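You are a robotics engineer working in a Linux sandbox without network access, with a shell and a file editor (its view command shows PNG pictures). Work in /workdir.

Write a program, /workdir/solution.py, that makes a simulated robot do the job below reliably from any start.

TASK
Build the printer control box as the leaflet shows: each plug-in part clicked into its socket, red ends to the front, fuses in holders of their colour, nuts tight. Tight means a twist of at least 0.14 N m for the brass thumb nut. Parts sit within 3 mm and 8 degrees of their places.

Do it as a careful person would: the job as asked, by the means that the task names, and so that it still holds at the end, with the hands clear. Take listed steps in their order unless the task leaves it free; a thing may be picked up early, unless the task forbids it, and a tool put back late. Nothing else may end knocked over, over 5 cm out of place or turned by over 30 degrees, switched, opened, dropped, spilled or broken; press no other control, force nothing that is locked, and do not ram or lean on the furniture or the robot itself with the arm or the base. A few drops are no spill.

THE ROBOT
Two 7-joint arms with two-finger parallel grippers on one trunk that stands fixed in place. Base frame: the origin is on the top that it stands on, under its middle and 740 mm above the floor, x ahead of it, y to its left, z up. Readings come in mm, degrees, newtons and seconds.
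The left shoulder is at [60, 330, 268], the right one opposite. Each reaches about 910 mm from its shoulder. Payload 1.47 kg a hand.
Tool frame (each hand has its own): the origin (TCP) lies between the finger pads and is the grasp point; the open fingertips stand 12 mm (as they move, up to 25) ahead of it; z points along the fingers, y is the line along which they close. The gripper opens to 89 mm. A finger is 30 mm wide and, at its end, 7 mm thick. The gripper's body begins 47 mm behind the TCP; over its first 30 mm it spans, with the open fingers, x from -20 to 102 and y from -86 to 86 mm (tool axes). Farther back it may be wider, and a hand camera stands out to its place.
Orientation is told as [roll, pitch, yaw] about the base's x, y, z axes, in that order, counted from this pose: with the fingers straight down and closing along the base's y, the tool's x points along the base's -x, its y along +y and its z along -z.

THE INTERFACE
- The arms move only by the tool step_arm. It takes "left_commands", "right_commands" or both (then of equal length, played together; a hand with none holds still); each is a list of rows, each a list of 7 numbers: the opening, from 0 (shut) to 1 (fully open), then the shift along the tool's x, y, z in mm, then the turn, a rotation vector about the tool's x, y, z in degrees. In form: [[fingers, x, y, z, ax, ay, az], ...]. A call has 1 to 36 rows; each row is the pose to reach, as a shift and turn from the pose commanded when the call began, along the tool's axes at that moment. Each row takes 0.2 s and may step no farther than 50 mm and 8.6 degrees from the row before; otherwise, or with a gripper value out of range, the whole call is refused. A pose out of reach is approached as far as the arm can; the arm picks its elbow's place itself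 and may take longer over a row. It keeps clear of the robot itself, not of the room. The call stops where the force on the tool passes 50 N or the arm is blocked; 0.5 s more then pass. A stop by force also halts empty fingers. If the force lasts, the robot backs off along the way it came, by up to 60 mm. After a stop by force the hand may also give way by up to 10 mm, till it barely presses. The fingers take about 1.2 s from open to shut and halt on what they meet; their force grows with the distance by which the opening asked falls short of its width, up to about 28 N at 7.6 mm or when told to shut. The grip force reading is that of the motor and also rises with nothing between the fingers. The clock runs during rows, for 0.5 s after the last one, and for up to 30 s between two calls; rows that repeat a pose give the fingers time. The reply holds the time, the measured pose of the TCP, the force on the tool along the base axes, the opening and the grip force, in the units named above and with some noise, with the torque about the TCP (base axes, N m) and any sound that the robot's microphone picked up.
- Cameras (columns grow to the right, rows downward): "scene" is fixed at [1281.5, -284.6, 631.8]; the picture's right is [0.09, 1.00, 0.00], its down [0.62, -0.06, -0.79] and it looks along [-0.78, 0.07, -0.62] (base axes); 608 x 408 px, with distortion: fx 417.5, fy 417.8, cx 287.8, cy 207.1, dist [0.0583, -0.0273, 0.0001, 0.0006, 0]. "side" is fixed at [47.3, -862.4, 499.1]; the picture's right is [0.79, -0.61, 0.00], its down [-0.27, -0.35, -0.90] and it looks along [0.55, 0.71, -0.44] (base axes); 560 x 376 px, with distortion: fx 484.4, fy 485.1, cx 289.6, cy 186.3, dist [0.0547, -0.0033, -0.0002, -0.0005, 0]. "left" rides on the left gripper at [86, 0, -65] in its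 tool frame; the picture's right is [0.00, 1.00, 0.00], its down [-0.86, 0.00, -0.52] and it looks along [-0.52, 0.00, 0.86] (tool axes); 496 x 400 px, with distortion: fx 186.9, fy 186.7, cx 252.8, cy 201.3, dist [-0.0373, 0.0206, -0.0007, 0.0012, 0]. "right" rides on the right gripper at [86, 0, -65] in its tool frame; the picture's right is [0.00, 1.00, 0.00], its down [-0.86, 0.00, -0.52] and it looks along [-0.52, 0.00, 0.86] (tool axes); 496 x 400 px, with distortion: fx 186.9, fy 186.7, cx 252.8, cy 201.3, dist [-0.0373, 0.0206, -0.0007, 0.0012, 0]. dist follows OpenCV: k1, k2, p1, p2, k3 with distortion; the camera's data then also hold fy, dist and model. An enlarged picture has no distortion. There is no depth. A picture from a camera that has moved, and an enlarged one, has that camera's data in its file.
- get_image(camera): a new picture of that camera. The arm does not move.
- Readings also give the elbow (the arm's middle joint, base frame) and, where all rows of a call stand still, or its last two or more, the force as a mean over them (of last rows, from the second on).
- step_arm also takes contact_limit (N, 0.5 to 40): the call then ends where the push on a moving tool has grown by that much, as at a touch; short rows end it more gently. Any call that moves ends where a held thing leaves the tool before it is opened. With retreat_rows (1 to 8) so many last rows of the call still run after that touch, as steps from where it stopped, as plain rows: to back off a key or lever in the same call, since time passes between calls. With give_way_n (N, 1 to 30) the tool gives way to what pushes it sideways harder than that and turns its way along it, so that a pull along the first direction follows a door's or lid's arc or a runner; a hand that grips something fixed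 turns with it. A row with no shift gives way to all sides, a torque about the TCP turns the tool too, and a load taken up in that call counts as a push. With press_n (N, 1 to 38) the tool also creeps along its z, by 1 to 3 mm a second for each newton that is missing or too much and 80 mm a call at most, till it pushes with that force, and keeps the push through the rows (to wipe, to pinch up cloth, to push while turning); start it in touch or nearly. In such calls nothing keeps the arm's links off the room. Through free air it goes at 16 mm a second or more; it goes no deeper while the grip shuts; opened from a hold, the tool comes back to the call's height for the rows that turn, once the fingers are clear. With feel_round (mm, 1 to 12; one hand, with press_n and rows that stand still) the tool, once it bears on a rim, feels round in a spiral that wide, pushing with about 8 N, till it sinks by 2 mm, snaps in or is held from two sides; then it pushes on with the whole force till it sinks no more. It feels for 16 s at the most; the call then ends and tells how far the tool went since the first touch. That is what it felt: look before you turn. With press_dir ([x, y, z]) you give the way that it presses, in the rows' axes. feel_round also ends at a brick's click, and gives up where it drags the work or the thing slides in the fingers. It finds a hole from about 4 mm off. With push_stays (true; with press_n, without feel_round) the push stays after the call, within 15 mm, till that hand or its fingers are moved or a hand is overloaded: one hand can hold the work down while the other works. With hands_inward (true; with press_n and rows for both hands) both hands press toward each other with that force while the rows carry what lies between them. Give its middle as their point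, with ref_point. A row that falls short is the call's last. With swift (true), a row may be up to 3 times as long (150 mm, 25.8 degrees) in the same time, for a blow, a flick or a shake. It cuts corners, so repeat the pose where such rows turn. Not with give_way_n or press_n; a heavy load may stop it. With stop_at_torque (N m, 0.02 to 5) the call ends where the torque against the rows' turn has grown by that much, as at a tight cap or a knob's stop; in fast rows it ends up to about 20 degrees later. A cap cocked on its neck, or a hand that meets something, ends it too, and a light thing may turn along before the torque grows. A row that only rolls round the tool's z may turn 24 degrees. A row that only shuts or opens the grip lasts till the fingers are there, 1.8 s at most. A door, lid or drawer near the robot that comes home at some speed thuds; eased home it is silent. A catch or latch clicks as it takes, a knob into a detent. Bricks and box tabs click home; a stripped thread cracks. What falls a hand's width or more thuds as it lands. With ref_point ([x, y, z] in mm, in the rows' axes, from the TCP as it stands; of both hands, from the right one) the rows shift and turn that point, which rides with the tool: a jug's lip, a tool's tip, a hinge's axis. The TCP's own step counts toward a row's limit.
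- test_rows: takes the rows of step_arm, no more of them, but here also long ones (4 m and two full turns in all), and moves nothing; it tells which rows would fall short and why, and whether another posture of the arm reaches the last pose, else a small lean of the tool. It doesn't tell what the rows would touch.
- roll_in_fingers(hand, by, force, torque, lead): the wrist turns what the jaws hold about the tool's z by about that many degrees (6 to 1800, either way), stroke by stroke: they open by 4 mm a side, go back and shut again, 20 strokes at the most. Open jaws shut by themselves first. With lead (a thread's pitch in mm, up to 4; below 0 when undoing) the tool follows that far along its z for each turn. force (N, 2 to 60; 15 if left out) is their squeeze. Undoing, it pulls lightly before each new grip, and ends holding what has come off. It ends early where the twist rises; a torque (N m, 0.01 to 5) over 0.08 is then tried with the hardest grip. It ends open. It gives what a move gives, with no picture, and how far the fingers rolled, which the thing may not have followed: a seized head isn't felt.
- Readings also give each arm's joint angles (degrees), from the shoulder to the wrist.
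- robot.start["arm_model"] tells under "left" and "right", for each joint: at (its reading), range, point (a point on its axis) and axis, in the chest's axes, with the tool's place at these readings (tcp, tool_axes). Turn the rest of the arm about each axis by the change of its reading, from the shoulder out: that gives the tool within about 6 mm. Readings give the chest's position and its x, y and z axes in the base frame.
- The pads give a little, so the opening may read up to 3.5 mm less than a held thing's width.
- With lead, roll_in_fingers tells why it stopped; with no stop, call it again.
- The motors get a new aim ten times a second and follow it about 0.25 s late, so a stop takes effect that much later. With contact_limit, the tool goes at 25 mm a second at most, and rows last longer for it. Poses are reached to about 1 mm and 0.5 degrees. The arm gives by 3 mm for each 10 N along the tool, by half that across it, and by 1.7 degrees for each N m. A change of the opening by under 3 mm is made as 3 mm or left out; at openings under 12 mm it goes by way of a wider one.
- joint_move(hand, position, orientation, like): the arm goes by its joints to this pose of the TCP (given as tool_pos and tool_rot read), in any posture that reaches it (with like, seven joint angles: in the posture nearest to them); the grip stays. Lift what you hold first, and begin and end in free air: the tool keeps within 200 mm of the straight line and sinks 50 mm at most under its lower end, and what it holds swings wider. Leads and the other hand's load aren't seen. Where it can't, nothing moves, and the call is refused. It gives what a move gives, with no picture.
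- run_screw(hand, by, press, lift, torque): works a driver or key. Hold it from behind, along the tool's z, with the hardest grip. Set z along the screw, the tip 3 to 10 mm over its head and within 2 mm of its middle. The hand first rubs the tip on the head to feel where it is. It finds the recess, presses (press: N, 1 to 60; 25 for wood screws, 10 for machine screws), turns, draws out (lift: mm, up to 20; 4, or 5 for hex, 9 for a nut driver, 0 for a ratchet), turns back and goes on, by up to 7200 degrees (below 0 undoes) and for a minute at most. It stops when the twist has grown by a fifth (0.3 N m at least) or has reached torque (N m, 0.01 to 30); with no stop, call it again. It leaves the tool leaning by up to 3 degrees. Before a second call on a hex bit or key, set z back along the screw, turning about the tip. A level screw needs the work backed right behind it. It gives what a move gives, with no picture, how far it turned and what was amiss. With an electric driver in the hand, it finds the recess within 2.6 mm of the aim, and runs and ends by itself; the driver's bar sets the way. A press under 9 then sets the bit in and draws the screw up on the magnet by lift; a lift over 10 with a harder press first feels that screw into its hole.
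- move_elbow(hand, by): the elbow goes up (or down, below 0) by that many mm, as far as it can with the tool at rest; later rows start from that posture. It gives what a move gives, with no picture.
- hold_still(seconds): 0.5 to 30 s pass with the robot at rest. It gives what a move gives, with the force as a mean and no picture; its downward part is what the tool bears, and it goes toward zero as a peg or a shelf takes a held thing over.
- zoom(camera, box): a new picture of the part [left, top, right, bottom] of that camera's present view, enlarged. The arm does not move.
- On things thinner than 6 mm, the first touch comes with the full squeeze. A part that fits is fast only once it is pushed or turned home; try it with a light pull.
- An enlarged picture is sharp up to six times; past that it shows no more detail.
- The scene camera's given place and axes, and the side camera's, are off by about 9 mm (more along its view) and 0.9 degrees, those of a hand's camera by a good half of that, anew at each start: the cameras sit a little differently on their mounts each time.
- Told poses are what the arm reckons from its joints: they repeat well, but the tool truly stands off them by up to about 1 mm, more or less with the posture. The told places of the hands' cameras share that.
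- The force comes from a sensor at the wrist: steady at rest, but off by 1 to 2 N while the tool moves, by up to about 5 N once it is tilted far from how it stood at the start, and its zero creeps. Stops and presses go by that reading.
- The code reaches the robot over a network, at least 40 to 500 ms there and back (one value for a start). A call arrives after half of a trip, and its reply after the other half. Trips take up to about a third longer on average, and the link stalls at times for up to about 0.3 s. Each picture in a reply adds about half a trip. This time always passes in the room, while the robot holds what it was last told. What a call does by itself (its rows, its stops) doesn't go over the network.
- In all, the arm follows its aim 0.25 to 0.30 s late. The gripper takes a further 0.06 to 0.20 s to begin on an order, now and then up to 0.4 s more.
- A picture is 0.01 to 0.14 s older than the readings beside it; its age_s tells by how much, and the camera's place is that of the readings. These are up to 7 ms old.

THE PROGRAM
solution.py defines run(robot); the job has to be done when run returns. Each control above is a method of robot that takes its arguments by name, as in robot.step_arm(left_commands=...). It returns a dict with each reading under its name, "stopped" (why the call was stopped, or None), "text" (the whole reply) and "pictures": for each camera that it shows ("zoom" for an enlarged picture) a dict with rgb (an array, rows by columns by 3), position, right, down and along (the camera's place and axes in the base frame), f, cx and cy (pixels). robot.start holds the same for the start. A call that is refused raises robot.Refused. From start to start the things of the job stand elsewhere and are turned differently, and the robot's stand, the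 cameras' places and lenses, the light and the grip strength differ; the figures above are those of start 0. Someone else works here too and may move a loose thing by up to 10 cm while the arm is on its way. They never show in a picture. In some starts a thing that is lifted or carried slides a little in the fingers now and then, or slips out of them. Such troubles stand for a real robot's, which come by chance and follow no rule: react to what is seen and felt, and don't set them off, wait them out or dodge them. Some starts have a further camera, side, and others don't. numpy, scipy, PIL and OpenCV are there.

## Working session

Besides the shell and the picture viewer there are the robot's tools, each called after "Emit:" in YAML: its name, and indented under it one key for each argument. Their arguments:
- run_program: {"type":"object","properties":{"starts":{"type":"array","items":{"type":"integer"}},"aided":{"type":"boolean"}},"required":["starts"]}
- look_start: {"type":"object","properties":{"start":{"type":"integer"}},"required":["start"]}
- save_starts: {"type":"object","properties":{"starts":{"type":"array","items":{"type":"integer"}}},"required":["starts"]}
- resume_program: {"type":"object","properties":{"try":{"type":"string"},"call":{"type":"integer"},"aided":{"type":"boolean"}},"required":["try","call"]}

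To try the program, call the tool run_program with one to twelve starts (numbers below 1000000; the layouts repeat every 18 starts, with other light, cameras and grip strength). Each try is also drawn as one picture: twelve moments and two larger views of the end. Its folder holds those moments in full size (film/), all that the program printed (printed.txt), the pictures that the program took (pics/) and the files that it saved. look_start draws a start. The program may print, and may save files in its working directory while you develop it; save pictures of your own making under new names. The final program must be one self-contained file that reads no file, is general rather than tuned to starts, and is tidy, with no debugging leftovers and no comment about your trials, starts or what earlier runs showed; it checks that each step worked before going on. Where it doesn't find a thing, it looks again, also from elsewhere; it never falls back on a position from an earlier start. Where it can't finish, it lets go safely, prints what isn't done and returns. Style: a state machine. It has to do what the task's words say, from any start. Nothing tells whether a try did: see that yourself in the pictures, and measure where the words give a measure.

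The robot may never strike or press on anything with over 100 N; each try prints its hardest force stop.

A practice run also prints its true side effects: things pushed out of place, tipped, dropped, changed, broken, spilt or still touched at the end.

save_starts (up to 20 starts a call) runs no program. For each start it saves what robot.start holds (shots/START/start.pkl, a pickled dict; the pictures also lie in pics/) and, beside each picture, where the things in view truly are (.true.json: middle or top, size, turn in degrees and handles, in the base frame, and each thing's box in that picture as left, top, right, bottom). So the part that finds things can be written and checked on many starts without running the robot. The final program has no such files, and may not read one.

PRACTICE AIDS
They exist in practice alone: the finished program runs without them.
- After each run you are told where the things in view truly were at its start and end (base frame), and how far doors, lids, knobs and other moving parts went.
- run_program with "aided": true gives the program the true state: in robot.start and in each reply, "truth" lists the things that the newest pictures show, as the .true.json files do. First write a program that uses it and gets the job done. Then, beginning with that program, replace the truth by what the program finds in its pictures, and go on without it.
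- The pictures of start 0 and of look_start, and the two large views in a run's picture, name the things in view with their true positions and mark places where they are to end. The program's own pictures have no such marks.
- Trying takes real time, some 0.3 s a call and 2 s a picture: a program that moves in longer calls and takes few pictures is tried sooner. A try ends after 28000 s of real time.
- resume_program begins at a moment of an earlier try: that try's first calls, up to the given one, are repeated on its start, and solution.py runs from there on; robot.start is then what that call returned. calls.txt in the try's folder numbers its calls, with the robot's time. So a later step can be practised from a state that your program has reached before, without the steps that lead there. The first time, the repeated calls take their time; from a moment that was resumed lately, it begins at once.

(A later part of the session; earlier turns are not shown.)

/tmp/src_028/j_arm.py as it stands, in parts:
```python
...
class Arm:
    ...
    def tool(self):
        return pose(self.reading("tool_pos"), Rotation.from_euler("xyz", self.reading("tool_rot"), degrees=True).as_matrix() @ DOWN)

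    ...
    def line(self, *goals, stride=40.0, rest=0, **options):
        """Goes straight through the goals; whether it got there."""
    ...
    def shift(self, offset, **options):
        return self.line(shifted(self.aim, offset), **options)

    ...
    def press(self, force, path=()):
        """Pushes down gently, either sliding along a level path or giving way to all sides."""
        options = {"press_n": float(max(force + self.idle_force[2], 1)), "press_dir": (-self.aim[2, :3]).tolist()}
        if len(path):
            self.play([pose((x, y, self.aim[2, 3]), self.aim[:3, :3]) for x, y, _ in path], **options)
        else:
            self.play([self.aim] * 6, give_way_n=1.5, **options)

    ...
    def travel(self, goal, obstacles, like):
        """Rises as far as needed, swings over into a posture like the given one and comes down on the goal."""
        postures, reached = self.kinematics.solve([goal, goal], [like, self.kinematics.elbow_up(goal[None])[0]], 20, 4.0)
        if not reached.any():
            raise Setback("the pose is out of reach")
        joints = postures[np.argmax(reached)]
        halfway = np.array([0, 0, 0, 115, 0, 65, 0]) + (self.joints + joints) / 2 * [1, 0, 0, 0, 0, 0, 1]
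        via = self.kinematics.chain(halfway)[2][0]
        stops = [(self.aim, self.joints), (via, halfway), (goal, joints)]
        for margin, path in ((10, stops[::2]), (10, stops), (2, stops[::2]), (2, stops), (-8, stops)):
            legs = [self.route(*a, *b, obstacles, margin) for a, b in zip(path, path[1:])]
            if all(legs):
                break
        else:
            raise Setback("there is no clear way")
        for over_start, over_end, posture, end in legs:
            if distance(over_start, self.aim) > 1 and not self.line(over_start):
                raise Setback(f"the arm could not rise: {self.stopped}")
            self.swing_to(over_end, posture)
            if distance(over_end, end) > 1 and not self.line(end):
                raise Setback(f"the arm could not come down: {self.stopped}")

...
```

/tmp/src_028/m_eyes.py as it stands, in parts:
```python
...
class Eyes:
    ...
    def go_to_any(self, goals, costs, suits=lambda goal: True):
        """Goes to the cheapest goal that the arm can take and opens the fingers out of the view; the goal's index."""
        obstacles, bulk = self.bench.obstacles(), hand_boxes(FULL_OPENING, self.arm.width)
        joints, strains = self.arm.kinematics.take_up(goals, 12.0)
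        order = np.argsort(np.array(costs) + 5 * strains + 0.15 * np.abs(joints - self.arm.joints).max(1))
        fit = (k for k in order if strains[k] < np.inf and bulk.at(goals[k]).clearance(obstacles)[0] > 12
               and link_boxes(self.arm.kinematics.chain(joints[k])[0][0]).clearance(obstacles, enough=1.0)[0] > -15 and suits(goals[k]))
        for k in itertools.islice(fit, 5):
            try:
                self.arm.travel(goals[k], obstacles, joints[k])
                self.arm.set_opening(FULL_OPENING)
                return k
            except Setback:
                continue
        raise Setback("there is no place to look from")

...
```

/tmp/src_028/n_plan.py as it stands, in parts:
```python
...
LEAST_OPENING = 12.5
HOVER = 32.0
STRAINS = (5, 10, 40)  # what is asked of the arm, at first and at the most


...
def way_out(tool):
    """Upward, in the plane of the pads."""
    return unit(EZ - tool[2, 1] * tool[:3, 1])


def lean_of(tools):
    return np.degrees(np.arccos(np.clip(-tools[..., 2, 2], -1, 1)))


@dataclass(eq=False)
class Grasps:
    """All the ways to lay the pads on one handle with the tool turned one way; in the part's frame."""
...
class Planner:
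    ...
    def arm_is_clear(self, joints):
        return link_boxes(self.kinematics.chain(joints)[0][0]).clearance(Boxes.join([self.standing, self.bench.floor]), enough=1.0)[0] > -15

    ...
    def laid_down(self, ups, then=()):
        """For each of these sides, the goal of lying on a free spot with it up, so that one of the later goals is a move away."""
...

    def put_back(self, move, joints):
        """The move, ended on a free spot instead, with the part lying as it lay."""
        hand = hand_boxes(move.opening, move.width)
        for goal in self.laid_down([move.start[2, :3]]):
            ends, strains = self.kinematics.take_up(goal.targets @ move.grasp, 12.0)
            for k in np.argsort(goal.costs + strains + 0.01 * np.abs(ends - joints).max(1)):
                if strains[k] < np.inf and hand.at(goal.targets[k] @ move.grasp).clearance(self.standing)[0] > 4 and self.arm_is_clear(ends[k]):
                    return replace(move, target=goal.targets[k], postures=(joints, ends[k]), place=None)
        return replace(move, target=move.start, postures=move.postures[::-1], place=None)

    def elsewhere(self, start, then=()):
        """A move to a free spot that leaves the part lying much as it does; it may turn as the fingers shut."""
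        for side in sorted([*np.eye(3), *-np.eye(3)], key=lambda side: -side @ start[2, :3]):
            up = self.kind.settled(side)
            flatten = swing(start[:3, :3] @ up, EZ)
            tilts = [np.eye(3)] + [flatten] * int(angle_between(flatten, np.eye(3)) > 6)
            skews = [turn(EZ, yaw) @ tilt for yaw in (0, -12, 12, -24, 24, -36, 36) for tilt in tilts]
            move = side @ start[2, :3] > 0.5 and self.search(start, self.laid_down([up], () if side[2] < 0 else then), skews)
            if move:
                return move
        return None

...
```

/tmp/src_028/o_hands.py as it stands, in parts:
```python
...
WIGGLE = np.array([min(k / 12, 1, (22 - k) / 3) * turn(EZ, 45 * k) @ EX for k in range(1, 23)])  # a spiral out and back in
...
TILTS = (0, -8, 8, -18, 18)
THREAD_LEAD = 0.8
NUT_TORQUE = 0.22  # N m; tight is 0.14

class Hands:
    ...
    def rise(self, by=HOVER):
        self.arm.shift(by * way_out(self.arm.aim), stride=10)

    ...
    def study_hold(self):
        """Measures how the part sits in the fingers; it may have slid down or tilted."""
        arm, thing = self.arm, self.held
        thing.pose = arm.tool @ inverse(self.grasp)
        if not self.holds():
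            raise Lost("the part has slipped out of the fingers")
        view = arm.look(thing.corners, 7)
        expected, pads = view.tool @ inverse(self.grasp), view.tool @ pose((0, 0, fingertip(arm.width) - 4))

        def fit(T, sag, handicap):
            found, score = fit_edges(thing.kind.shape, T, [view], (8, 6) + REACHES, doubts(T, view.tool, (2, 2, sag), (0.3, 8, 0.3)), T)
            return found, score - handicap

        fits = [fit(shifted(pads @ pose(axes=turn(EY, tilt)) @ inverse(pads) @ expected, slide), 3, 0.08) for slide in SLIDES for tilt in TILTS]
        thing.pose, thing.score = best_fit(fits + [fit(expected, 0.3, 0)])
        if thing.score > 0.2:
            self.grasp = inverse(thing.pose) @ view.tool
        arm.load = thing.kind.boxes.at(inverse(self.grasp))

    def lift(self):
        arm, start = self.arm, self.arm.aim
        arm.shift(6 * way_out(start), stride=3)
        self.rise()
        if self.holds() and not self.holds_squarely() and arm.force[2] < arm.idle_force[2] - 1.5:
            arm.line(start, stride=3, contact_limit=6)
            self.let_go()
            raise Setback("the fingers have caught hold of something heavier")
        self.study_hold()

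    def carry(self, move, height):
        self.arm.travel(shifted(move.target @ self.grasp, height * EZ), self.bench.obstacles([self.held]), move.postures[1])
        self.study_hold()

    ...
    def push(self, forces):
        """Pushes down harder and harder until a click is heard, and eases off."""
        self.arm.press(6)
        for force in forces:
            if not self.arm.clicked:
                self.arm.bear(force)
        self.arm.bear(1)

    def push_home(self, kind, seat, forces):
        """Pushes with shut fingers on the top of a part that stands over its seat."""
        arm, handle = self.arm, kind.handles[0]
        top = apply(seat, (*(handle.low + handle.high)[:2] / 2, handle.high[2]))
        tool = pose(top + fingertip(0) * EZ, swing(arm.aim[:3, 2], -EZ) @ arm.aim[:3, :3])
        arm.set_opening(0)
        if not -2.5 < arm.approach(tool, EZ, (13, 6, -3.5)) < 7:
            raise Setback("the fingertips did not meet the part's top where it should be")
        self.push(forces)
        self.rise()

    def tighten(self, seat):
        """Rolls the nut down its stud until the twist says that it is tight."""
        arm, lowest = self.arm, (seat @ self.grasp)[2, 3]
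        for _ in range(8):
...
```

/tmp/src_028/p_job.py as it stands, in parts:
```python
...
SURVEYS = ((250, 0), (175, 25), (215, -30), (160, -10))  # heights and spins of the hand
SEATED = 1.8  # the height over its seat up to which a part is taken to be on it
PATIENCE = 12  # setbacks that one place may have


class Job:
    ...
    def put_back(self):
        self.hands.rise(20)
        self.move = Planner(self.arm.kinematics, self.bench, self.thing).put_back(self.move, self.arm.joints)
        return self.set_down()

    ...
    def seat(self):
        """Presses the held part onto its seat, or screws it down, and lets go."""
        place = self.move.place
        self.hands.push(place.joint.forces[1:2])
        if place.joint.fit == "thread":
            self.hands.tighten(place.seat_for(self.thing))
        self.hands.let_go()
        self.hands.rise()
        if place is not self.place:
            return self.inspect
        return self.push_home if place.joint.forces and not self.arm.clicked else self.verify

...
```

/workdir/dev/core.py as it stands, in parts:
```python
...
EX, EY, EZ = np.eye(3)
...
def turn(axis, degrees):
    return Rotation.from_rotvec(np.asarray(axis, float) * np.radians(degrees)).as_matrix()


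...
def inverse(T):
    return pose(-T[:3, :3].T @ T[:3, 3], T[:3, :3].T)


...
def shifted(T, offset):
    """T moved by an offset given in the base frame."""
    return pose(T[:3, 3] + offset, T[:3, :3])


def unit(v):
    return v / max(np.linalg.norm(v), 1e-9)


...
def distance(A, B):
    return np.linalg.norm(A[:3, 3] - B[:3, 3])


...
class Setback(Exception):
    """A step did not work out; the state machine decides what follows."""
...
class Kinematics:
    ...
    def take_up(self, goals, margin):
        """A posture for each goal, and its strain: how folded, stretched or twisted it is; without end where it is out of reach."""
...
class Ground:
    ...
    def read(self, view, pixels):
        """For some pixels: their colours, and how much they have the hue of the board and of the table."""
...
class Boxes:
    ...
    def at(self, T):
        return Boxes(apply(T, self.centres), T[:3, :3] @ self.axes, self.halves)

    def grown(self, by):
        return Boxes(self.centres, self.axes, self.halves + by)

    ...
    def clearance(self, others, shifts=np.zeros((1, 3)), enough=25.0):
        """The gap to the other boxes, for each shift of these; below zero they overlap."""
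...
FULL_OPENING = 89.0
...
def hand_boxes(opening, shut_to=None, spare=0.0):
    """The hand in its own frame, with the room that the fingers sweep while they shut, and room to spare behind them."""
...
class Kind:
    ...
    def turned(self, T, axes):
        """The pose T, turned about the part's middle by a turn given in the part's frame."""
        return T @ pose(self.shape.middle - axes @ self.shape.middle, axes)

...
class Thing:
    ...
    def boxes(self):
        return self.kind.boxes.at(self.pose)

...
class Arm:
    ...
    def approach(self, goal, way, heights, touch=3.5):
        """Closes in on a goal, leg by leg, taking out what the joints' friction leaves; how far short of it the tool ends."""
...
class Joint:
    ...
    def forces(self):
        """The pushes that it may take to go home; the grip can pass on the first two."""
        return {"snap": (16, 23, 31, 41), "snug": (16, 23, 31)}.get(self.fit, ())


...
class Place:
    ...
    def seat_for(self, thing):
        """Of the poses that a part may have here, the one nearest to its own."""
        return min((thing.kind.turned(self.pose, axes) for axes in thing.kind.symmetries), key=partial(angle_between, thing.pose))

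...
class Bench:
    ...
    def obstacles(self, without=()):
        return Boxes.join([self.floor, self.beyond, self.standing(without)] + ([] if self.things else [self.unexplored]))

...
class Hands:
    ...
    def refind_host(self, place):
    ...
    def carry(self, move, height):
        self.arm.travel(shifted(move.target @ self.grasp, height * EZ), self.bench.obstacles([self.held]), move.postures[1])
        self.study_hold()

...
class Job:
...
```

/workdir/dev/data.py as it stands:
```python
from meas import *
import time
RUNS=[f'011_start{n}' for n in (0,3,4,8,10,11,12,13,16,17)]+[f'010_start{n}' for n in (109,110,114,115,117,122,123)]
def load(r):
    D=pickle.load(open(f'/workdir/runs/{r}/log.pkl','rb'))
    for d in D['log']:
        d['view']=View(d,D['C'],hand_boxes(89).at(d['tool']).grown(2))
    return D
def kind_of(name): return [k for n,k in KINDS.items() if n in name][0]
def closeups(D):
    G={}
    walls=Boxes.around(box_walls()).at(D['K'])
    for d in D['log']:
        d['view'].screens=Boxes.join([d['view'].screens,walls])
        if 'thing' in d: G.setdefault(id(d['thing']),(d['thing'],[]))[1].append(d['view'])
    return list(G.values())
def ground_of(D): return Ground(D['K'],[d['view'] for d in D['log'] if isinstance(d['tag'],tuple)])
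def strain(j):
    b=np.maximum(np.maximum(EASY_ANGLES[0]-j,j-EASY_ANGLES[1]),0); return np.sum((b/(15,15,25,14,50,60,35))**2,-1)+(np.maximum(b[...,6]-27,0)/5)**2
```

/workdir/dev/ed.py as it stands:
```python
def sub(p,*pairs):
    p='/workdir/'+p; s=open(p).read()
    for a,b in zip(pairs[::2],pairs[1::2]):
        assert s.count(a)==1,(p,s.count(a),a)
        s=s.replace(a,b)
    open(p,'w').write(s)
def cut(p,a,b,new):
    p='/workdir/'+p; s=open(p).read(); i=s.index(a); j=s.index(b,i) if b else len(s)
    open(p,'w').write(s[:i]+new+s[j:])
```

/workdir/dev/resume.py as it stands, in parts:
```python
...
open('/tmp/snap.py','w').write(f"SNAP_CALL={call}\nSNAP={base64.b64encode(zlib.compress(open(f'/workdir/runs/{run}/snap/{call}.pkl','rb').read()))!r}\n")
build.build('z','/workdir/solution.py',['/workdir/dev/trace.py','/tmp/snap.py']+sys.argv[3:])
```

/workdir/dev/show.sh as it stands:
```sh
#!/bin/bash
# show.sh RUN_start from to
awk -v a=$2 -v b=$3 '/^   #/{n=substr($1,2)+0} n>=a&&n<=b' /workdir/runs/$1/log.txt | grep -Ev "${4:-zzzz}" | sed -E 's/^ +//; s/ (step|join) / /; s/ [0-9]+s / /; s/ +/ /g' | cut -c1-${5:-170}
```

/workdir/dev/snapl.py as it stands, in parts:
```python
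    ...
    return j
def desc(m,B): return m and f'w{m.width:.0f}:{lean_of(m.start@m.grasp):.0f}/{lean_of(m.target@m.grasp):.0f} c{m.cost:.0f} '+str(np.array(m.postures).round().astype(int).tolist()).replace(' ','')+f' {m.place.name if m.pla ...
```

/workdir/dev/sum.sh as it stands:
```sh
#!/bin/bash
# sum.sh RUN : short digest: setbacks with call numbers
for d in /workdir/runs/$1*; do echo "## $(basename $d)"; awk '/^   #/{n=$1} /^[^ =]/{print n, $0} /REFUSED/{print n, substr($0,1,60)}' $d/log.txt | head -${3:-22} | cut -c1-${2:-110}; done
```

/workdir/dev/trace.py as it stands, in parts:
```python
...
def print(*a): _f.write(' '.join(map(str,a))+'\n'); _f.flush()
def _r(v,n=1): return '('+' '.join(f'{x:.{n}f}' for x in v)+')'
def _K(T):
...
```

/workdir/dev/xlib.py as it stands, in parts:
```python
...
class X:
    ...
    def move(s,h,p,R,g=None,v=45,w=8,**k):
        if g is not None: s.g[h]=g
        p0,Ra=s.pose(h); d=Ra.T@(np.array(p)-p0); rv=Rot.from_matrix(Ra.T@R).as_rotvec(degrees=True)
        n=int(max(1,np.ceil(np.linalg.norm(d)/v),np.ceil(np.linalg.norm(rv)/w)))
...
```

View /tmp/o.png

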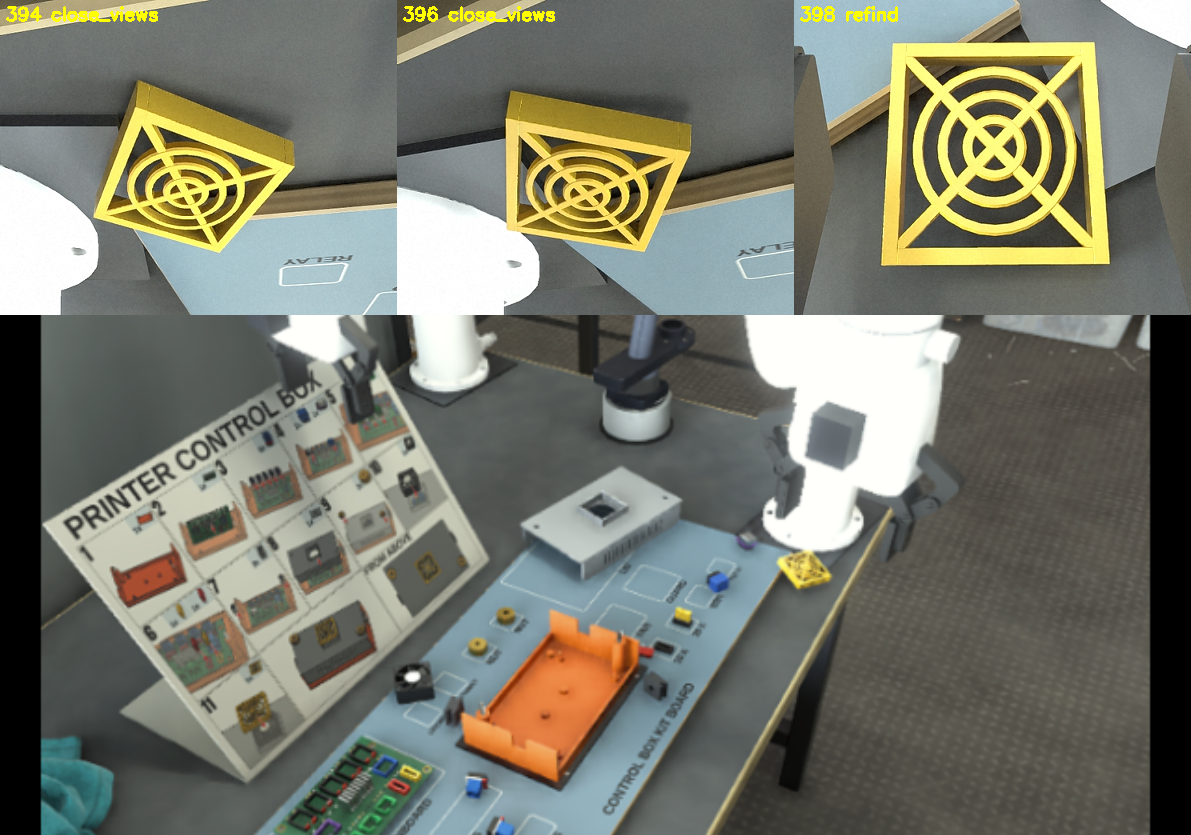

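```bash
cd /workdir && PYTHONPATH=dev python3 - <<'EOF'
from ed import sub, cut
sub('src/j_arm.py','''            if distance(over_end, end) > 1 and not self.line(end):
''','''            if distance(over_end, end) > 1 and not self.line(end, contact_limit=8):
''')
sub('src/o_hands.py','''        arm, start = self.arm, self.arm.aim
        arm.shift(6 * way_out(start), stride=3)
        self.rise()
''','''        """Lifts the part, and draws it away from the arm's own column if it lies close to that."""
        arm, start = self.arm, self.arm.aim
        outward = arm.outward(self.held.pose)
        close = np.linalg.norm(outward) < self.held.kind.shape.radius + 100
        arm.shift(6 * way_out(start), stride=3)
        arm.shift(HOVER * (way_out(start) + 0.6 * close * unit(outward)), stride=10)
''','''        arm.load = thing.kind.boxes.at(inverse(self.grasp))
''','''        arm.load = thing.kind.boxes.at(inverse(self.grasp)).grown(0 if thing.score > 0.2 else 10)
''','''        self.arm.travel(shifted(move.target @ self.grasp, height * EZ), self.bench.obstacles([self.held]), move.postures[1])
''','''        goal, obstacles = move.target @ self.grasp, self.bench.obstacles([self.held])
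        if hand_boxes(self.arm.width).at(goal).clearance(obstacles)[0] < -LARGEST_DROP:
            raise Setback("the part has turned too far in the fingers")
        self.arm.travel(shifted(goal, height * EZ), obstacles, move.postures[1])
''','''        self.push(forces)
        self.rise()
''','''        self.push(forces)
        proud = arm.tool[2, 3] - tool[2, 3]
        self.rise()
        if proud > SEATED and not arm.clicked:
            raise Setback(f"the part sticks {proud:.0f} mm over its seat")
''','''THREAD_LEAD = 0.8
''','''SEATED = 1.8  # the height over its seat up to which a part is taken to be on it
THREAD_LEAD = 0.8
''')
sub('src/n_plan.py','''HOVER = 32.0
''','''HOVER = 32.0
LARGEST_DROP = 6.0  # of a part that is let go because the hand has met the board first
''')
cut('src/n_plan.py','    def put_back(self, move, joints):','    def elsewhere(','''    def put_back(self, move, grasp, joints):
        """The move, ended on a free spot instead: with the part lying as it lay, or else with the fingers straight down."""
        hand = hand_boxes(move.opening, move.width)
        for goal in self.laid_down([move.start[2, :3], -grasp[:3, 2]]):
            tools = goal.targets @ grasp
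            if hand.at(tools[0]).clearance(self.bench.floor)[0] < -LARGEST_DROP:
                continue
            ends, strains = self.kinematics.take_up(tools, 12.0)
            for k in np.argsort(goal.costs + strains + 0.01 * np.abs(ends - joints).max(1)):
                if strains[k] < np.inf and hand.at(tools[k]).clearance(self.standing)[0] > 4 and self.arm_is_clear(ends[k]):
                    return replace(move, target=goal.targets[k], postures=(joints, ends[k]), place=None)
        return replace(move, target=move.start, postures=move.postures[::-1], place=None)

''')
cut('src/n_plan.py','def lean_of(tools):','@dataclass(eq=False)\nclass Grasps','')
sub('src/p_job.py','''SEATED = 1.8  # the height over its seat up to which a part is taken to be on it
''','','.put_back(self.move, self.arm.joints)','.put_back(self.move, self.hands.grasp, self.arm.joints)',
'''        self.hands.push(place.joint.forces[1:2])
''','''        if place.joint.fit == "snug":
            self.arm.press(4, self.arm.tool[:3, 3] + 1.6 * WIGGLE)
        self.hands.push(place.joint.forces[1:2])
''')
sub('dev/trace.py','def _r(v,n=1)','''def lean_of(tools): return np.degrees(np.arccos(np.clip(-tools[..., 2, 2], -1, 1)))
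def _r(v,n=1)''')
sub('dev/snapl.py','def desc(','''def lean_of(tools): return np.degrees(np.arccos(np.clip(-tools[..., 2, 2], -1, 1)))
def desc(''')
EOF
grep -l lean_of dev/*.py; cat dev/resume.py; ls runs/028_start251/snap | sort -n | tr '\n' ' '; grep "^== " runs/028_start251/log.txt | grep -E "grommet|guard|red" | cut -c1-40;  dev/show.sh 028_start251 930 1060 '^#|pic' 130; dev/show.sh 028_start251 1115 1128 'pic' 130
```

```text
dev/core.py
dev/p1.py
dev/p2.py
dev/p4.py
dev/snapl.py
dev/t1.py
dev/trace.py
import sys,zlib,base64; sys.path.insert(0,'/workdir/dev'); import build
run,call=sys.argv[1:3]
open('/tmp/snap.py','w').write(f"SNAP_CALL={call}\nSNAP={base64.b64encode(zlib.compress(open(f'/workdir/runs/{run}/snap/{call}.pkl','rb').read()))!r}\n")
build.build('z','/workdir/solution.py',['/workdir/dev/trace.py','/tmp/snap.py']+sys.argv[3:])
68.pkl 97.pkl 151.pkl 210.pkl 266.pkl 360.pkl 380.pkl 408.pkl 510.pkl 521.pkl 530.pkl 592.pkl 647.pkl 705.pkl 783.pkl 869.pkl 931.pkl 977.pkl 1008.pkl 1102.pkl 1147.pkl 1178.pkl 1209.pkl 1235.pkl 1275.pkl 1326.pkl 1437.pkl 1481.pkl 1513.pkl 1554.pkl 1581.pkl 1592.pkl == red fuse call 931 t 1519 cpu 161
== red fuse call 977 t 1570 cpu 171
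== red fuse call 1008 t 1619 cpu 187
== grommet 1 call 1102 t 1785 cpu 200
== grommet 1 call 1147 t 1855 cpu 201
== grommet 1 call 1178 t 1906 cpu 202
== grommet 1 call 1209 t 1957 cpu 203
== grommet 2 call 1235 t 1997 cpu 204
== guard call 1581 t 2888 cpu 227
== guard call 1592 t 2905 cpu 228
#930 let_go/set_opening (48.5 -35.3 50.2) F(0.2 -0.2 0.5) w16.1 
#931 seat/rise (49.1 -35.1 82.2) F(0.5 -0.4 0.4) w16.1 
== red fuse call 931 t 1519 cpu 161
#932 go_to_any/travel (48.3 -34.9 107.2) F(0.5 -0.3 0.2) w16.1 
#933 travel/swing_to (123.3 -47.7 106.9) F(0.3 -0.6 0.6) w16.1 
#934 go_to_any/travel (123.3 -48.3 63.5) F(0.8 -0.5 0.4) w16.1 
#935 go_to_any/set_opening (123.3 -48.5 63.6) F(0.6 -0.4 0.4) w88.7 
#937 go_to_any/travel (123.4 -48.1 106.5) F(0.5 -0.4 0.4) w88.7 
#938 travel/swing_to (121.0 -49.2 106.6) F(0.7 -0.3 0.2) w88.7 
#939 go_to_any/travel (121.1 -48.8 82.2) F(0.9 -0.2 0.1) w88.7 
inspect 1.02 (130.7 -46.2 2.8) t90 y-176 err(0.4 -0.7 -0.5) tt90
plan w19 open32 5/5 c13.3 -> (-146.3 -102.2 2.8) t90 y-5
#941 reach/set_opening (121.2 -48.8 82.1) F(1.0 -0.4 -0.2) w32.9 
#942 reach/travel (120.8 -48.6 106.7) F(0.5 -0.1 0.4) w32.9 
#943 travel/swing_to (114.3 -48.4 107.0) F(0.6 -0.3 0.2) w32.9 
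#944 reach/travel (114.3 -48.8 60.9) F(0.5 -0.2 0.5) w32.9 
refind True 0.70 d(0.0 0.1 -0.2)(-0.1 0.0 0.0) (130.9 -46.1 2.8) t90 y176 err(0.5 -0.5 -0.5) tt90
#946 grip/approach c3.5 (113.7 -48.4 36.0) F(0.3 -0.3 0.9) w32.9 
#947 grip/approach c3.5 (114.0 -48.4 32.3) F(0.4 -0.6 0.3) w32.9 
#948 grip/approach c3.5 (114.3 -48.5 28.7) F(0.3 -0.2 0.7) w32.9 
#949 grip/set_opening (114.7 -48.5 29.5) F(0.2 -0.2 1.2) w0.0 stopped in row 1 (left hand): the held thing left the tool; the comm
red fuse: the fingers shut on nothing
#950 let_go/set_opening (114.2 -47.8 30.7) F(0.4 -1.6 3.2) w12.1 
#951 recover/rise (114.9 -48.2 61.4) F(0.4 -0.4 0.3) w12.1 
#952 go_to_any/travel (114.6 -48.2 91.8) F(0.4 -0.4 0.4) w12.1 
#953 travel/swing_to (59.6 -54.6 160.3) F(0.5 -0.5 0.3) w12.1 
#954 go_to_any/set_opening (59.9 -54.5 159.8) F(0.3 -0.5 0.3) w88.7 
#960 travel/swing_to (186.2 -54.4 160.3) F(0.2 -0.5 0.7) w88.7 
#966 travel/swing_to (186.3 15.6 159.6) F(0.3 -0.2 0.5) w88.7 
#972 travel/swing_to (59.4 15.3 159.8) F(0.2 -0.3 0.2) w88.7 
discover red(113 -58)1.05
== red fuse call 977 t 1570 cpu 171
#978 travel/swing_to (113.3 -60.1 63.7) F(0.4 -0.2 0.5) w88.7 
#980 go_to_any/travel (113.5 -60.0 88.6) F(0.5 -0.5 -0.1) w88.7 
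#981 travel/swing_to (112.4 -57.0 88.3) F(0.6 -0.8 0.4) w88.7 
#982 go_to_any/travel (111.6 -56.7 63.9) F(0.3 -0.3 0.7) w88.7 
inspect 0.94 (117.8 -49.8 3.1) t90 y125 err(0.1 0.2 -0.1) tt90
plan w20 open35 0/0 c24.4 -> (-146.3 -102.2 2.8) t90 y-5
#984 reach/set_opening (108.6 -57.8 65.0) F(5.9 3.5 -0.9) w36.9 
#985 reach/travel (112.9 -57.1 88.2) F(0.4 -0.6 0.2) w35.6 
#986 travel/swing_to (112.5 -57.8 88.2) F(0.4 -0.7 0.6) w35.6 
#987 reach/travel (112.6 -58.6 59.4) F(0.3 -0.9 0.2) w35.6 
refind True 0.79 d(-0.0 0.4 0.4)(0.0 -0.0 0.0) (117.3 -49.9 3.1) t90 y128 err(-0.5 0.1 -0.2) tt90
#989 grip/approach c3.5 (111.6 -59.0 34.2) F(0.4 -0.6 0.5) w35.6 
#990 grip/approach c3.5 (112.5 -57.6 30.5) F(0.4 -0.4 0.5) w35.6 
#991 grip/approach c3.5 (111.7 -58.3 28.1) F(0.7 -0.8 0.6) w35.6 
#992 grip/set_opening (111.8 -58.7 29.9) F(-0.9 -0.3 6.0) w0.0 
red fuse: the fingers shut on nothing
#993 let_go/set_opening (112.0 -58.6 30.6) F(0.9 -0.3 2.9) w11.5 
#994 recover/rise (111.7 -58.4 60.5) F(0.3 -0.4 0.5) w12.1 
#995 go_to_any/travel (112.0 -58.4 89.7) F(0.2 -0.8 0.3) w12.1 
#996 travel/swing_to (112.7 -56.1 249.9) F(0.4 -0.5 0.6) w12.1 
#997 go_to_any/set_opening (112.7 -56.1 250.2) F(0.5 -0.4 0.3) w88.7 
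#1003 travel/swing_to (113.3 13.9 249.5) F(0.6 -0.4 0.5) w88.7 
discover red(112 -55)0.52
== red fuse call 1008 t 1619 cpu 187
#1009 travel/swing_to (112.8 -55.4 82.2) F(0.4 -0.7 0.9) w88.7 
#1011 go_to_any/travel (113.4 -54.3 99.3) F(0.5 -0.5 0.4) w88.7 
#1012 travel/swing_to (101.9 -62.5 99.3) F(1.0 0.1 -0.1) w88.7 
inspect 1.00 (115.7 -45.7 2.7) t90 y-147 err(0.5 0.2 -0.6) tt90
plan w20 open33 5/5 c22.8 -> (-146.3 -102.2 2.8) t90 y-5
#1014 reach/set_opening (102.1 -62.6 99.2) F(1.1 -0.1 -0.5) w32.9 
#1015 travel/swing_to (112.6 -55.2 89.2) F(0.2 -0.4 0.2) w32.9 
#1016 reach/travel (112.4 -55.4 59.4) F(0.4 -0.2 0.3) w32.9 
refind True 0.68 d(0.0 0.0 0.0)(-0.0 0.0 0.0) (115.7 -45.7 2.7) t90 y-154 err(0.5 0.1 -0.6) tt90
#1018 grip/approach c3.5 (111.9 -55.3 33.7) F(0.5 -0.4 0.3) w32.9 
#1019 grip/approach c3.5 (111.9 -55.2 30.5) F(0.4 -0.5 0.5) w32.9 
#1020 grip/approach c3.5 (112.9 -55.0 26.2) F(0.7 -0.4 1.0) w32.9 TOUCH6
#1021 grip/grip (112.9 -55.1 27.3) F(0.5 -0.1 0.4) w32.9 
#1022 grip/set_opening (113.0 -55.1 27.2) F(0.2 0.0 0.3) w20.1 
#1023 grip/lift (112.9 -55.1 33.8) F(0.5 -0.4 0.5) w20.1 
#1024 lift/rise (113.2 -55.6 65.5) F(0.7 -0.1 -0.1) w20.1 
study_hold 0.50 d(tool)(1.9 0.2 0.0)(0.0 -0.1 -0.0) w20.1 err(0.6 0.0 -0.4) tt90
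#1026 carry/travel (113.4 -55.5 115.9) F(0.2 -0.4 0.2) w20.1 
#1027 travel/swing_to (-138.1 -108.9 115.7) F(0.4 -0.3 0.2) w20.1 
#1028 carry/travel (-138.2 -108.3 52.8) F(0.8 -0.2 0.9) w20.1 
study_hold 0.52 d(tool)(0.0 -0.0 -0.0)(0.0 0.1 -0.0) w20.1 err(0.5 -0.4 -0.6) tt90
#1030 set_down/approach c2.5 (-138.0 -108.2 30.4) F(0.7 -0.2 0.2) w20.1 
#1031 set_down/approach c2.5 (-137.7 -108.4 27.3) F(0.1 -0.5 1.0) w20.1 TOUCH5
#1032 let_go/set_opening (-137.7 -108.4 27.2) F(0.7 -0.4 0.2) w30.1 
#1033 set_down/rise (-138.0 -108.6 59.0) F(0.7 -0.4 0.3) w30.1 
#1034 travel/swing_to (-139.0 -111.1 63.3) F(0.6 -0.3 0.2) w30.1 
#1035 go_to_any/set_opening (-138.9 -111.2 63.2) F(0.7 -0.6 0.0) w88.3 
#1037 travel/swing_to (-140.4 -108.7 63.1) F(0.4 -0.4 0.2) w88.3 
inspect 1.13 (-146.5 -102.4 2.8) t90 y-5 err(-0.1 -0.9 -0.5) tt90
plan w19 open29 75/15 c14.9 -> spare holder
#1039 reach/set_opening (-140.4 -108.6 63.2) F(0.6 -0.7 0.5) w29.1 
#1040 reach/travel (-140.2 -108.8 112.4) F(0.4 -0.2 -0.1) w29.1 
#1041 travel/swing_to (-124.4 -129.1 113.2) F(1.9 -0.5 -1.6) w29.1 
#1042 reach/travel (-124.8 -128.4 54.0) F(2.0 -1.0 -1.4) w29.1 
refind True 1.04 d(0.0 -0.3 0.1)(-0.2 -0.0 0.0) (-146.2 -102.3 2.8) t90 y-69 err(0.2 -0.8 -0.5) tt90
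#1044 grip/approach c3.5 (-124.3 -129.2 28.8) F(1.9 -0.6 -1.8) w29.1 
#1045 grip/approach c3.5 (-124.1 -128.7 25.1) F(1.9 -0.5 -1.6) w29.1 
#1046 grip/approach c3.5 (-124.2 -129.1 21.0) F(1.8 -0.4 -1.3) w29.1 TOUCH6
#1047 grip/grip (-124.1 -128.9 21.9) F(1.6 -0.7 -2.0) w29.1 
#1048 grip/set_opening (-124.1 -128.9 21.9) F(1.5 -0.6 -1.7) w18.9 
#1049 grip/lift (-124.0 -128.9 27.9) F(1.9 -0.3 -1.8) w18.9 
#1050 lift/rise (-123.7 -128.7 59.9) F(1.8 -0.6 -1.5) w18.9 
study_hold 0.60 d(tool)(0.1 0.2 -0.0)(-0.0 -0.1 0.0) w18.9 err(0.4 -0.8 -0.4) tt90
#1052 carry/travel (-123.3 -128.7 149.9) F(1.9 -1.0 -1.9) w18.9 
REFUSED joint_move was refused: it found no way there; nothing moved [ -29.8 22.6 -0.4 122.4 98. 66.2 -143.9] [ -1. -8. -0. 136. 2
#1053 swing_to/swing_to (32.1 -15.5 140.3) F(1.7 -0.2 -1.1) w18.9 
#1054 swing_to/swing_to (115.9 -66.4 150.3) F(0.5 -0.5 0.2) w18.9 
#1055 carry/travel (116.4 -66.2 52.3) F(0.5 -0.2 0.4) w18.9 
study_hold 0.61 d(tool)(-0.0 -0.0 -0.0)(-0.0 -0.1 0.0) w18.9 err(0.1 0.4 0.2) tt0
refind_host 0.83 d(-0.1 0.6 0.0)(0.0 -0.0 0.2) (-0.1 0.6 0.0) t0 y0
#1058 insert/approach c3.5 (116.2 -65.2 46.0) F(0.2 -0.2 0.0) w18.9 
#1059 insert/approach c3.5 (116.7 -64.8 42.6) F(0.4 -0.3 0.3) w18.9 
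#1060 insert/approach c3.5 (116.0 -65.1 37.0) F(0.3 -0.3 0.1) w18.9 
#1115 grip/set_opening (-62.4 85.5 40.1) F(0.3 -0.7 0.3) w12.1 
#1116 grip/lift (-62.2 85.1 45.7) F(0.6 -0.4 -0.2) w12.1 
#1117 lift/rise (-62.4 85.8 78.1) F(0.4 -0.2 -0.2) w12.1 
study_hold 0.56 d(tool)(0.4 0.0 0.0)(0.0 0.3 -0.0) w12.1 err(-0.6 -0.6 -0.0) tt1
#1119 carry/travel (-61.8 85.0 122.0) F(0.6 -0.8 -0.3) w12.1 
#1120 travel/swing_to (-88.6 -10.1 122.8) F(0.3 -0.5 0.2) w12.1 
#1121 carry/travel (-88.7 -9.8 97.0) F(0.5 -0.6 0.0) w12.1 
study_hold 0.47 d(tool)(0.0 0.0 0.0)(0.0 0.1 -0.0) w12.1 err(-0.4 -0.7 0.2) tt1
refind_host 0.56 d(-0.0 -0.0 -0.0)(-0.0 -0.0 0.2) (-0.5 -0.3 0.0) t0 y0 err(-296.8 -98.8 9.3) tt0
#1124 insert/approach c3.5 (-88.2 -10.7 91.2) F(0.2 -0.5 0.2) w12.1 
#1125 insert/approach c3.5 (-89.2 -9.9 88.0) F(0.5 -0.4 0.3) w12.1 
#1126 insert/approach c3.5 (-88.7 -10.7 82.4) F(0.8 -0.4 -0.1) w12.1 
#1127 insert/approach c3.5 (-89.1 -10.9 66.8) F(-0.1 0.1 0.9) w12.1 TOUCH6
insert True calls 5 off(0.4 0.3 3.2)
#1128 push/press g1.5 p6 (-89.2 -10.8 66.8) F(-0.3 -0.2 4.5) w12.1 
```

```bash
cd /workdir && PYTHONPATH=dev python3 - <<'EOF'
from ed import sub, cut
sub('src/m_eyes.py','hand_boxes(FULL_OPENING, self.arm.width)','hand_boxes(FULL_OPENING, 0)')
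sub('dev/p1.py','from ','from snapl import lean_of\nfrom ') if open('dev/p1.py').read().count('from ')==1 else print(open('dev/p1.py').read()[:200])
EOF
awk '/REFUSED/{r++} /^   #1102 /{print r}' runs/028_start251/log.txt; grep -E " 178[45]\.[0-9] s" runs/028_start251/calls.txt; python3 dev/build.py dev/trace.py; OMP_NUM_THREADS=1 timeout 550 python3 dev/mock.py 17 9 | tail -12 | cut -c1-200; python3 dev/resume.py 028_start251 1102
```

```text
from data import *
import os
import glob
from multiprocessing import Pool
def bench_of(n):
    D=pickle.load(open(f'/workdir/dev/benches/{n}.pkl','rb'))
    B=Bench(D['K'],[Kinematics(D['start'],s).sh
13
1102 1784.6 s step_arm
L17: moves 38 The control box is built. | END 1855.089671717303 cpu 52.742631179 MB 181
L9: moves 35 The control box is built. | END 1713.1217881916143 cpu 39.425863326 MB 179
```

Emit:
resume_program:
  try: "028_start251"
  call: 1102
  aided: true

```text
start 251: the program crashed; ended at 1788 s after 0 calls; force stops 0; side effects: none; picture: runs/029_start251/film.png
truly, at the start (base frame, mm): green mainboard middle [747.0, 220.0, 28.0], turned -170.0 degrees; cable grommet middle [605.0, 214.0, 20.0], turned 114.0 degrees; cable grommet middle [444.0, 358.0, 20.0], turned 171.0 degrees; control box lid middle [253.0, 135.0, 30.0], turned 173.0 degrees; stepper driver middle [767.0, 484.0, 7.0], turned 134.0 degrees; stepper driver middle [818.0, 380.0, 16.0], turned -137.0 degrees; stepper driver middle [900.0, 278.0, 16.0], turned -23.0 degrees; stepper driver middle [661.0, 298.0, 16.0], turned 29.0 degrees; stepper driver middle [686.0, 355.0, 16.0], turned 108.0 degrees; terminal block middle [738.0, 478.0, 3.0], turned -32.0 degrees; terminal block middle [670.0, 438.0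, 15.0], turned -39.0 degrees; terminal block middle [690.0, 401.0, 15.0], turned -155.0 degrees; red fuse middle [398.0, 311.0, 12.0], turned -156.0 degrees; yellow fuse middle [333.0, 316.0, 19.0], turned -170.0 degrees; wifi module middle [165.0, 294.0, 18.0], turned 71.0 degrees; blue relay middle [253.0, 310.0, 16.0], turned 160.0 degrees
truly, at the end (base frame, mm): green mainboard middle [526.0, 286.0, 30.0], turned -169.0 degrees; cable grommet middle [605.0, 214.0, 20.0], turned 114.0 degrees; cable grommet middle [444.0, 358.0, 20.0], turned 171.0 degrees; control box lid middle [254.0, 135.0, 30.0], turned 173.0 degrees; stepper driver middle [509.0, 256.0, 32.0], turned -169.0 degrees; stepper driver middle [577.0, 268.0, 32.0], turned -170.0 degrees; stepper driver middle [486.0, 252.0, 32.0], turned -170.0 degrees; stepper driver middle [554.0, 264.0, 32.0], turned -170.0 degrees; stepper driver middle [531.0, 260.0, 32.0], turned -169.0 degrees; terminal block middle [515.0, 318.0, 31.0], turned -169.0 degrees; terminal block middle [539.0, 322.0, 31.0], turned -170.0 degrees; terminal block middle [563.0, 327.0, 31.0], turned -170.0 degrees; red fuse middle [407.0, 334.0, 12.0], turned -120.0 degrees; yellow fuse middle [473.0, 308.0, 31.0], turned -169.0 degrees; wifi module middle [571.0, 298.0, 30.0], turned -170.0 degrees; blue relay middle [483.0, 281.0, 32.0], turned 11.0 degrees
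Traceback (most recent call last):
  File "solution.py", line 2474, in run
    job=Job(robot)
  File "solution.py", line 2172, in __init__
    self.arms = [Arm(robot, side) for side in ("left", "right")]
                 ~~~^^^^^^^^^^^^^
  File "solution.py", line 1088, in __init__
    self.lens = {name: value for name, value in robot.start["pictures"][side].items() if name != "rgb"}
                                                ~~~~~~~~~~~~~~~~~~~~~~~^^^^^^
KeyError: 'left'
```

```bash
cd /workdir && PYTHONPATH=dev python3 - <<'EOF'
from ed import sub, cut
sub('dev/trace.py',"    job=Job(robot)\n","    job=Job.__new__(Job) if 'SNAP' in globals() else Job(robot)\n")
sub('dev/p1.py','from data import *\n','from data import *\nfrom snapl import lean_of\n')
EOF
python3 dev/resume.py 028_start251 1102
```

```text
(no output)
```

Emit:
resume_program:
  try: "028_start251"
  call: 1102
  aided: true

```text
start 251: the program ran to its end; ended at 2564 s after 312 calls; force stops 0; side effects: none; picture: runs/030_start251/film.png
truly, at the start (base frame, mm): green mainboard middle [747.0, 220.0, 28.0], turned -170.0 degrees; cable grommet middle [605.0, 214.0, 20.0], turned 114.0 degrees; cable grommet middle [444.0, 358.0, 20.0], turned 171.0 degrees; control box lid middle [253.0, 135.0, 30.0], turned 173.0 degrees; stepper driver middle [767.0, 484.0, 7.0], turned 134.0 degrees; stepper driver middle [818.0, 380.0, 16.0], turned -137.0 degrees; stepper driver middle [900.0, 278.0, 16.0], turned -23.0 degrees; stepper driver middle [661.0, 298.0, 16.0], turned 29.0 degrees; stepper driver middle [686.0, 355.0, 16.0], turned 108.0 degrees; terminal block middle [738.0, 478.0, 3.0], turned -32.0 degrees; terminal block middle [670.0, 438.0, 15.0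], turned -39.0 degrees; terminal block middle [690.0, 401.0, 15.0], turned -155.0 degrees; red fuse middle [398.0, 311.0, 12.0], turned -156.0 degrees; yellow fuse middle [333.0, 316.0, 19.0], turned -170.0 degrees; wifi module middle [165.0, 294.0, 18.0], turned 71.0 degrees; blue relay middle [253.0, 310.0, 16.0], turned 160.0 degrees
truly, at the end (base frame, mm): green mainboard middle [526.0, 285.0, 30.0], turned -169.0 degrees; cable grommet middle [611.0, 313.0, 44.0], turned -169.0 degrees; cable grommet middle [442.0, 257.0, 44.0], turned -170.0 degrees; control box lid middle [527.0, 285.0, 46.0], turned -169.0 degrees; stepper driver middle [509.0, 255.0, 32.0], turned -169.0 degrees; stepper driver middle [576.0, 267.0, 32.0], turned -169.0 degrees; stepper driver middle [486.0, 250.0, 32.0], turned -170.0 degrees; stepper driver middle [554.0, 263.0, 32.0], turned -170.0 degrees; stepper driver middle [531.0, 259.0, 32.0], turned -169.0 degrees; terminal block middle [515.0, 317.0, 31.0], turned -169.0 degrees; terminal block middle [539.0, 321.0, 31.0], turned -169.0 degrees; terminal block middle [562.0, 326.0, 31.0], turned -170.0 degrees; red fuse middle [407.0, 334.0, 12.0], turned -146.0 degrees; yellow fuse middle [473.0, 307.0, 31.0], turned -169.0 degrees; wifi module middle [571.0, 297.0, 30.0], turned -170.0 degrees; blue relay middle [482.0, 280.0, 32.0], turned 11.0 degrees
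```

```bash
cd /workdir && dev/sum.sh 030 150 | grep -v REFUSED; dev/show.sh 030_start251 1126 1200 'pic|set_opening|swing_to|go_to_any|reach/|grip/|carry|study|lift|approach|rise' 130 | head -40; awk '/^== guard/{f=1} f' runs/030_start251/log.txt | grep -E "lift|study|plan|set_down|^guard" | sed -E 's/ +/ /g' | cut -c1-120 | head -24
```

```text
## 030_start251
#1229 nut 1: the part has slipped out of the fingers
#1356 guard: joint_move was refused: it found no way there; nothing moved
#1410 The control box is built.
#1410 END 2564.2 cpu 22.609050124 MB 184
insert True calls 5 off(-0.1 0.3 0.2)
#1129 seat/press p4.1 (-88.4 -10.5 63.2) F(-1.3 0.4 5.1) w12.1 
#1130 push/press g1.5 p6.1 (-88.5 -10.4 63.2) F(0.3 0.5 5.5) w12.1 
#1131 push/bear p21 (-88.0 -10.3 63.1) F(-0.4 0.1 22.9) w12.1 
#1132 push/bear p1.26 (-88.5 -10.4 63.2) F(0.7 -0.3 0.9) w12.1 
#1139 push/press g1.5 p6.1 (-89.8 -12.4 70.3) F(0.3 -0.3 4.5) w0.0 
#1140 push/bear p28.1 (-89.2 -12.5 70.1) F(0.7 -0.1 29.4) w0.0 
#1141 push/bear p1.12 (-90.0 -12.3 70.3) F(-0.7 0.1 2.8) w0.0 
refind True 0.88 d(-0.0 0.1 0.4)(-0.8 0.2 -0.1) (-88.8 -12.6 24.5) t1 y180 err(-0.5 -0.8 0.1) tt0
== grommet 2 call 1144 t 1861 cpu 2
inspect 0.88 (67.4 -86.2 0.6) t1 y-20 err(-0.4 -0.3 0.2) tt0
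plan w12 open22 1/0 c1.3 -> grommet 2
refind True 1.03 d(0.3 0.2 -0.0)(0.1 0.2 0.4) (67.7 -86.1 0.6) t0 y-19 err(-0.1 -0.3 0.2) tt0
refind_host 0.71 d(0.1 0.4 -0.0)(0.0 -0.0 0.0) (-0.3 -0.2 0.1) t0 y0 err(-295.6 -98.9 9.3) tt0
#1169 insert/press p3.3 (88.6 11.9 60.8) F(-0.1 0.1 3.6) w12.1 
insert True calls 6 off(-0.4 0.4 -0.1)
#1170 seat/press p4.3 (88.6 11.3 60.8) F(-0.5 2.5 5.9) w12.1 
#1171 push/press g1.5 p6.3 (88.3 11.5 60.8) F(-0.6 0.6 6.1) w12.1 
#1172 push/bear p21.1 (88.6 11.6 60.6) F(-2.3 1.4 25.2) w12.1 
#1173 push/bear p1.3 (88.6 11.5 60.8) F(0.9 -0.1 0.8) w12.1 
#1180 push/press g1.5 p6.2 (87.9 11.4 70.3) F(0.5 0.6 5.8) w0.0 
#1181 push/bear p28.1 (88.2 11.3 70.1) F(-4.2 0.6 33.3) w0.0 
#1182 push/bear p1.13 (88.0 11.1 70.4) F(0.0 0.3 0.6) w0.0 
refind True 0.77 d(0.3 -0.1 0.7)(-0.4 0.4 0.2) (88.5 11.8 24.8) t1 y0 err(0.5 -0.3 0.4) tt0
== lid call 1185 t 1930 cpu 3
inspect 1.07 (295.5 98.7 -0.2) t0 y-17 err(0.2 -0.0 0.0) tt0
plan w47 open57 10/10 c2.7 -> lid
refind True 0.95 d(0.1 0.2 0.0)(0.0 -0.1 0.0) (295.6 98.9 -0.2) t0 y-17 err(0.3 0.1 0.1) tt0
 plan w47 open57 44/50 c11.0 -> (-167.9 -97.9 0.0) t0 y9
guard: joint_move was refused: it found no way there; nothing moved
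 plan w47 open57 60/50 c14.6 -> (-167.9 -97.9 0.0) t0 y9
 #1369 2505s grip/lift step (331.9 -179.3 24.1) F(1.2 0.3 -1.5) w46.8 
 #1370 2506s grip/lift step (316.9 -186.3 56.8) F(1.8 0.5 -1.7) w46.8 
 pic 68 study_hold
 study_hold 0.64 d(tool)(0.5 0.1 0.1)(0.0 -1.0 -0.0) w46.8
 pic 69 study_hold
 study_hold 0.64 d(tool)(-0.0 0.0 -0.0)(0.0 0.3 -0.0) w46.8
 #1376 2515s set_down/approach step c2.5 (-171.3 -76.4 30.7) F(0.0 0.5 0.8) w46.8 
 #1377 2517s set_down/approach step c2.5 (-171.5 -76.4 28.6) F(0.2 0.3 1.2) w46.8 TOUCH4
 #1379 2520s set_down/rise step (-171.1 -76.4 60.5) F(-0.4 0.6 0.8) w56.7 
 plan w47 open57 0/0 c1.6 -> guard
 #1393 2540s grip/lift step (-167.5 -97.8 32.3) F(0.7 0.2 0.2) w46.8 
 #1394 2541s grip/lift step (-167.5 -97.8 63.7) F(0.8 0.1 0.6) w46.8 
 pic 73 study_hold
 study_hold 0.48 d(tool)(-0.2 0.1 0.0)(-0.0 0.2 -0.0) w46.8
 pic 74 study_hold
 study_hold 0.49 d(tool)(0.0 0.0 0.0)(0.0 0.2 -0.0) w46.8
```

```bash
cd /workdir && dev/show.sh 030_start251 1222 1230 'pic' 130 | tail -7; cat > /tmp/exp.py <<'EOF'
def experiment(job):
    state=job.choose
    while state!=job.insert: state=state()
    h,a,place=job.hands,job.arm,job.move.place
    h.carry(job.move,place.joint.mouth+12); h.refind_host(place)
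    seat=place.seat_for(h.held); K=job.bench.kit[:3,:3]
    rng=np.random.default_rng(1); out=[]
    for k in range(24):
        dx,dy=rng.uniform(-1.2,1.2,2); tx,ty=rng.uniform(-2.5,2.5,2)
        S=seat.copy(); S=h.held.kind.turned(S,S[:3,:3].T@K@turn(EX,tx)@turn(EY,ty)@K.T@S[:3,:3])
        mid=S@h.grasp; goal=shifted(mid,K@(dx,dy,0))
        z=lambda: round(a.tool[2,3]-goal[2,3],1)
        a.approach(mid,EZ,(24,14))
        if z()>16: a.press(3,mid[:3,3]+1.6*WIGGLE); a.line(shifted(mid,14*EZ),stride=3)
        a.approach(goal,EZ,(10,-4)); r=[z()]
        if z()>1.5:
            h.push((23,)); r.append(z())
        if z()>1.5:
            a.press(4,a.tool[:3,3]+1.6*WIGGLE); r.append(('wig',z())); h.push((23,)); r.append(z())
        print('TRY',np.round([dx,dy,tx,ty],1),*r)
        a.line(shifted(mid,24*EZ),stride=2,contact_limit=3)
        if a.stopped: print('TRY stuck on the way up',z()); a.line(shifted(seat@h.grasp,(z()-1)*EZ),stride=2); a.line(shifted(seat@h.grasp,24*EZ),stride=2,contact_limit=4)
EOF
python3 dev/resume.py 028_start251 1102 /tmp/exp.py
```

```text
#1225 grip/approach c3.5 (94.7 120.2 32.2) F(0.1 0.3 0.3) w31.3 
#1226 grip/approach c3.5 (94.6 120.3 29.1) F(0.1 0.1 0.1) w31.3 
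#1227 grip/set_opening (94.6 120.4 29.2) F(0.3 0.1 0.4) w21.7 
#1228 grip/lift (95.0 119.9 34.9) F(0.4 0.2 -0.1) w21.7 
#1229 grip/lift (94.9 120.5 66.6) F(0.3 0.3 -0.1) w0.0 stopped in row 4 (left hand): the held thing left the tool; the commanded p
nut 1: the part has slipped out of the fingers
#1230 let_go/set_opening (94.9 120.8 66.7) F(0.4 0.1 0.0) w12.1 
```

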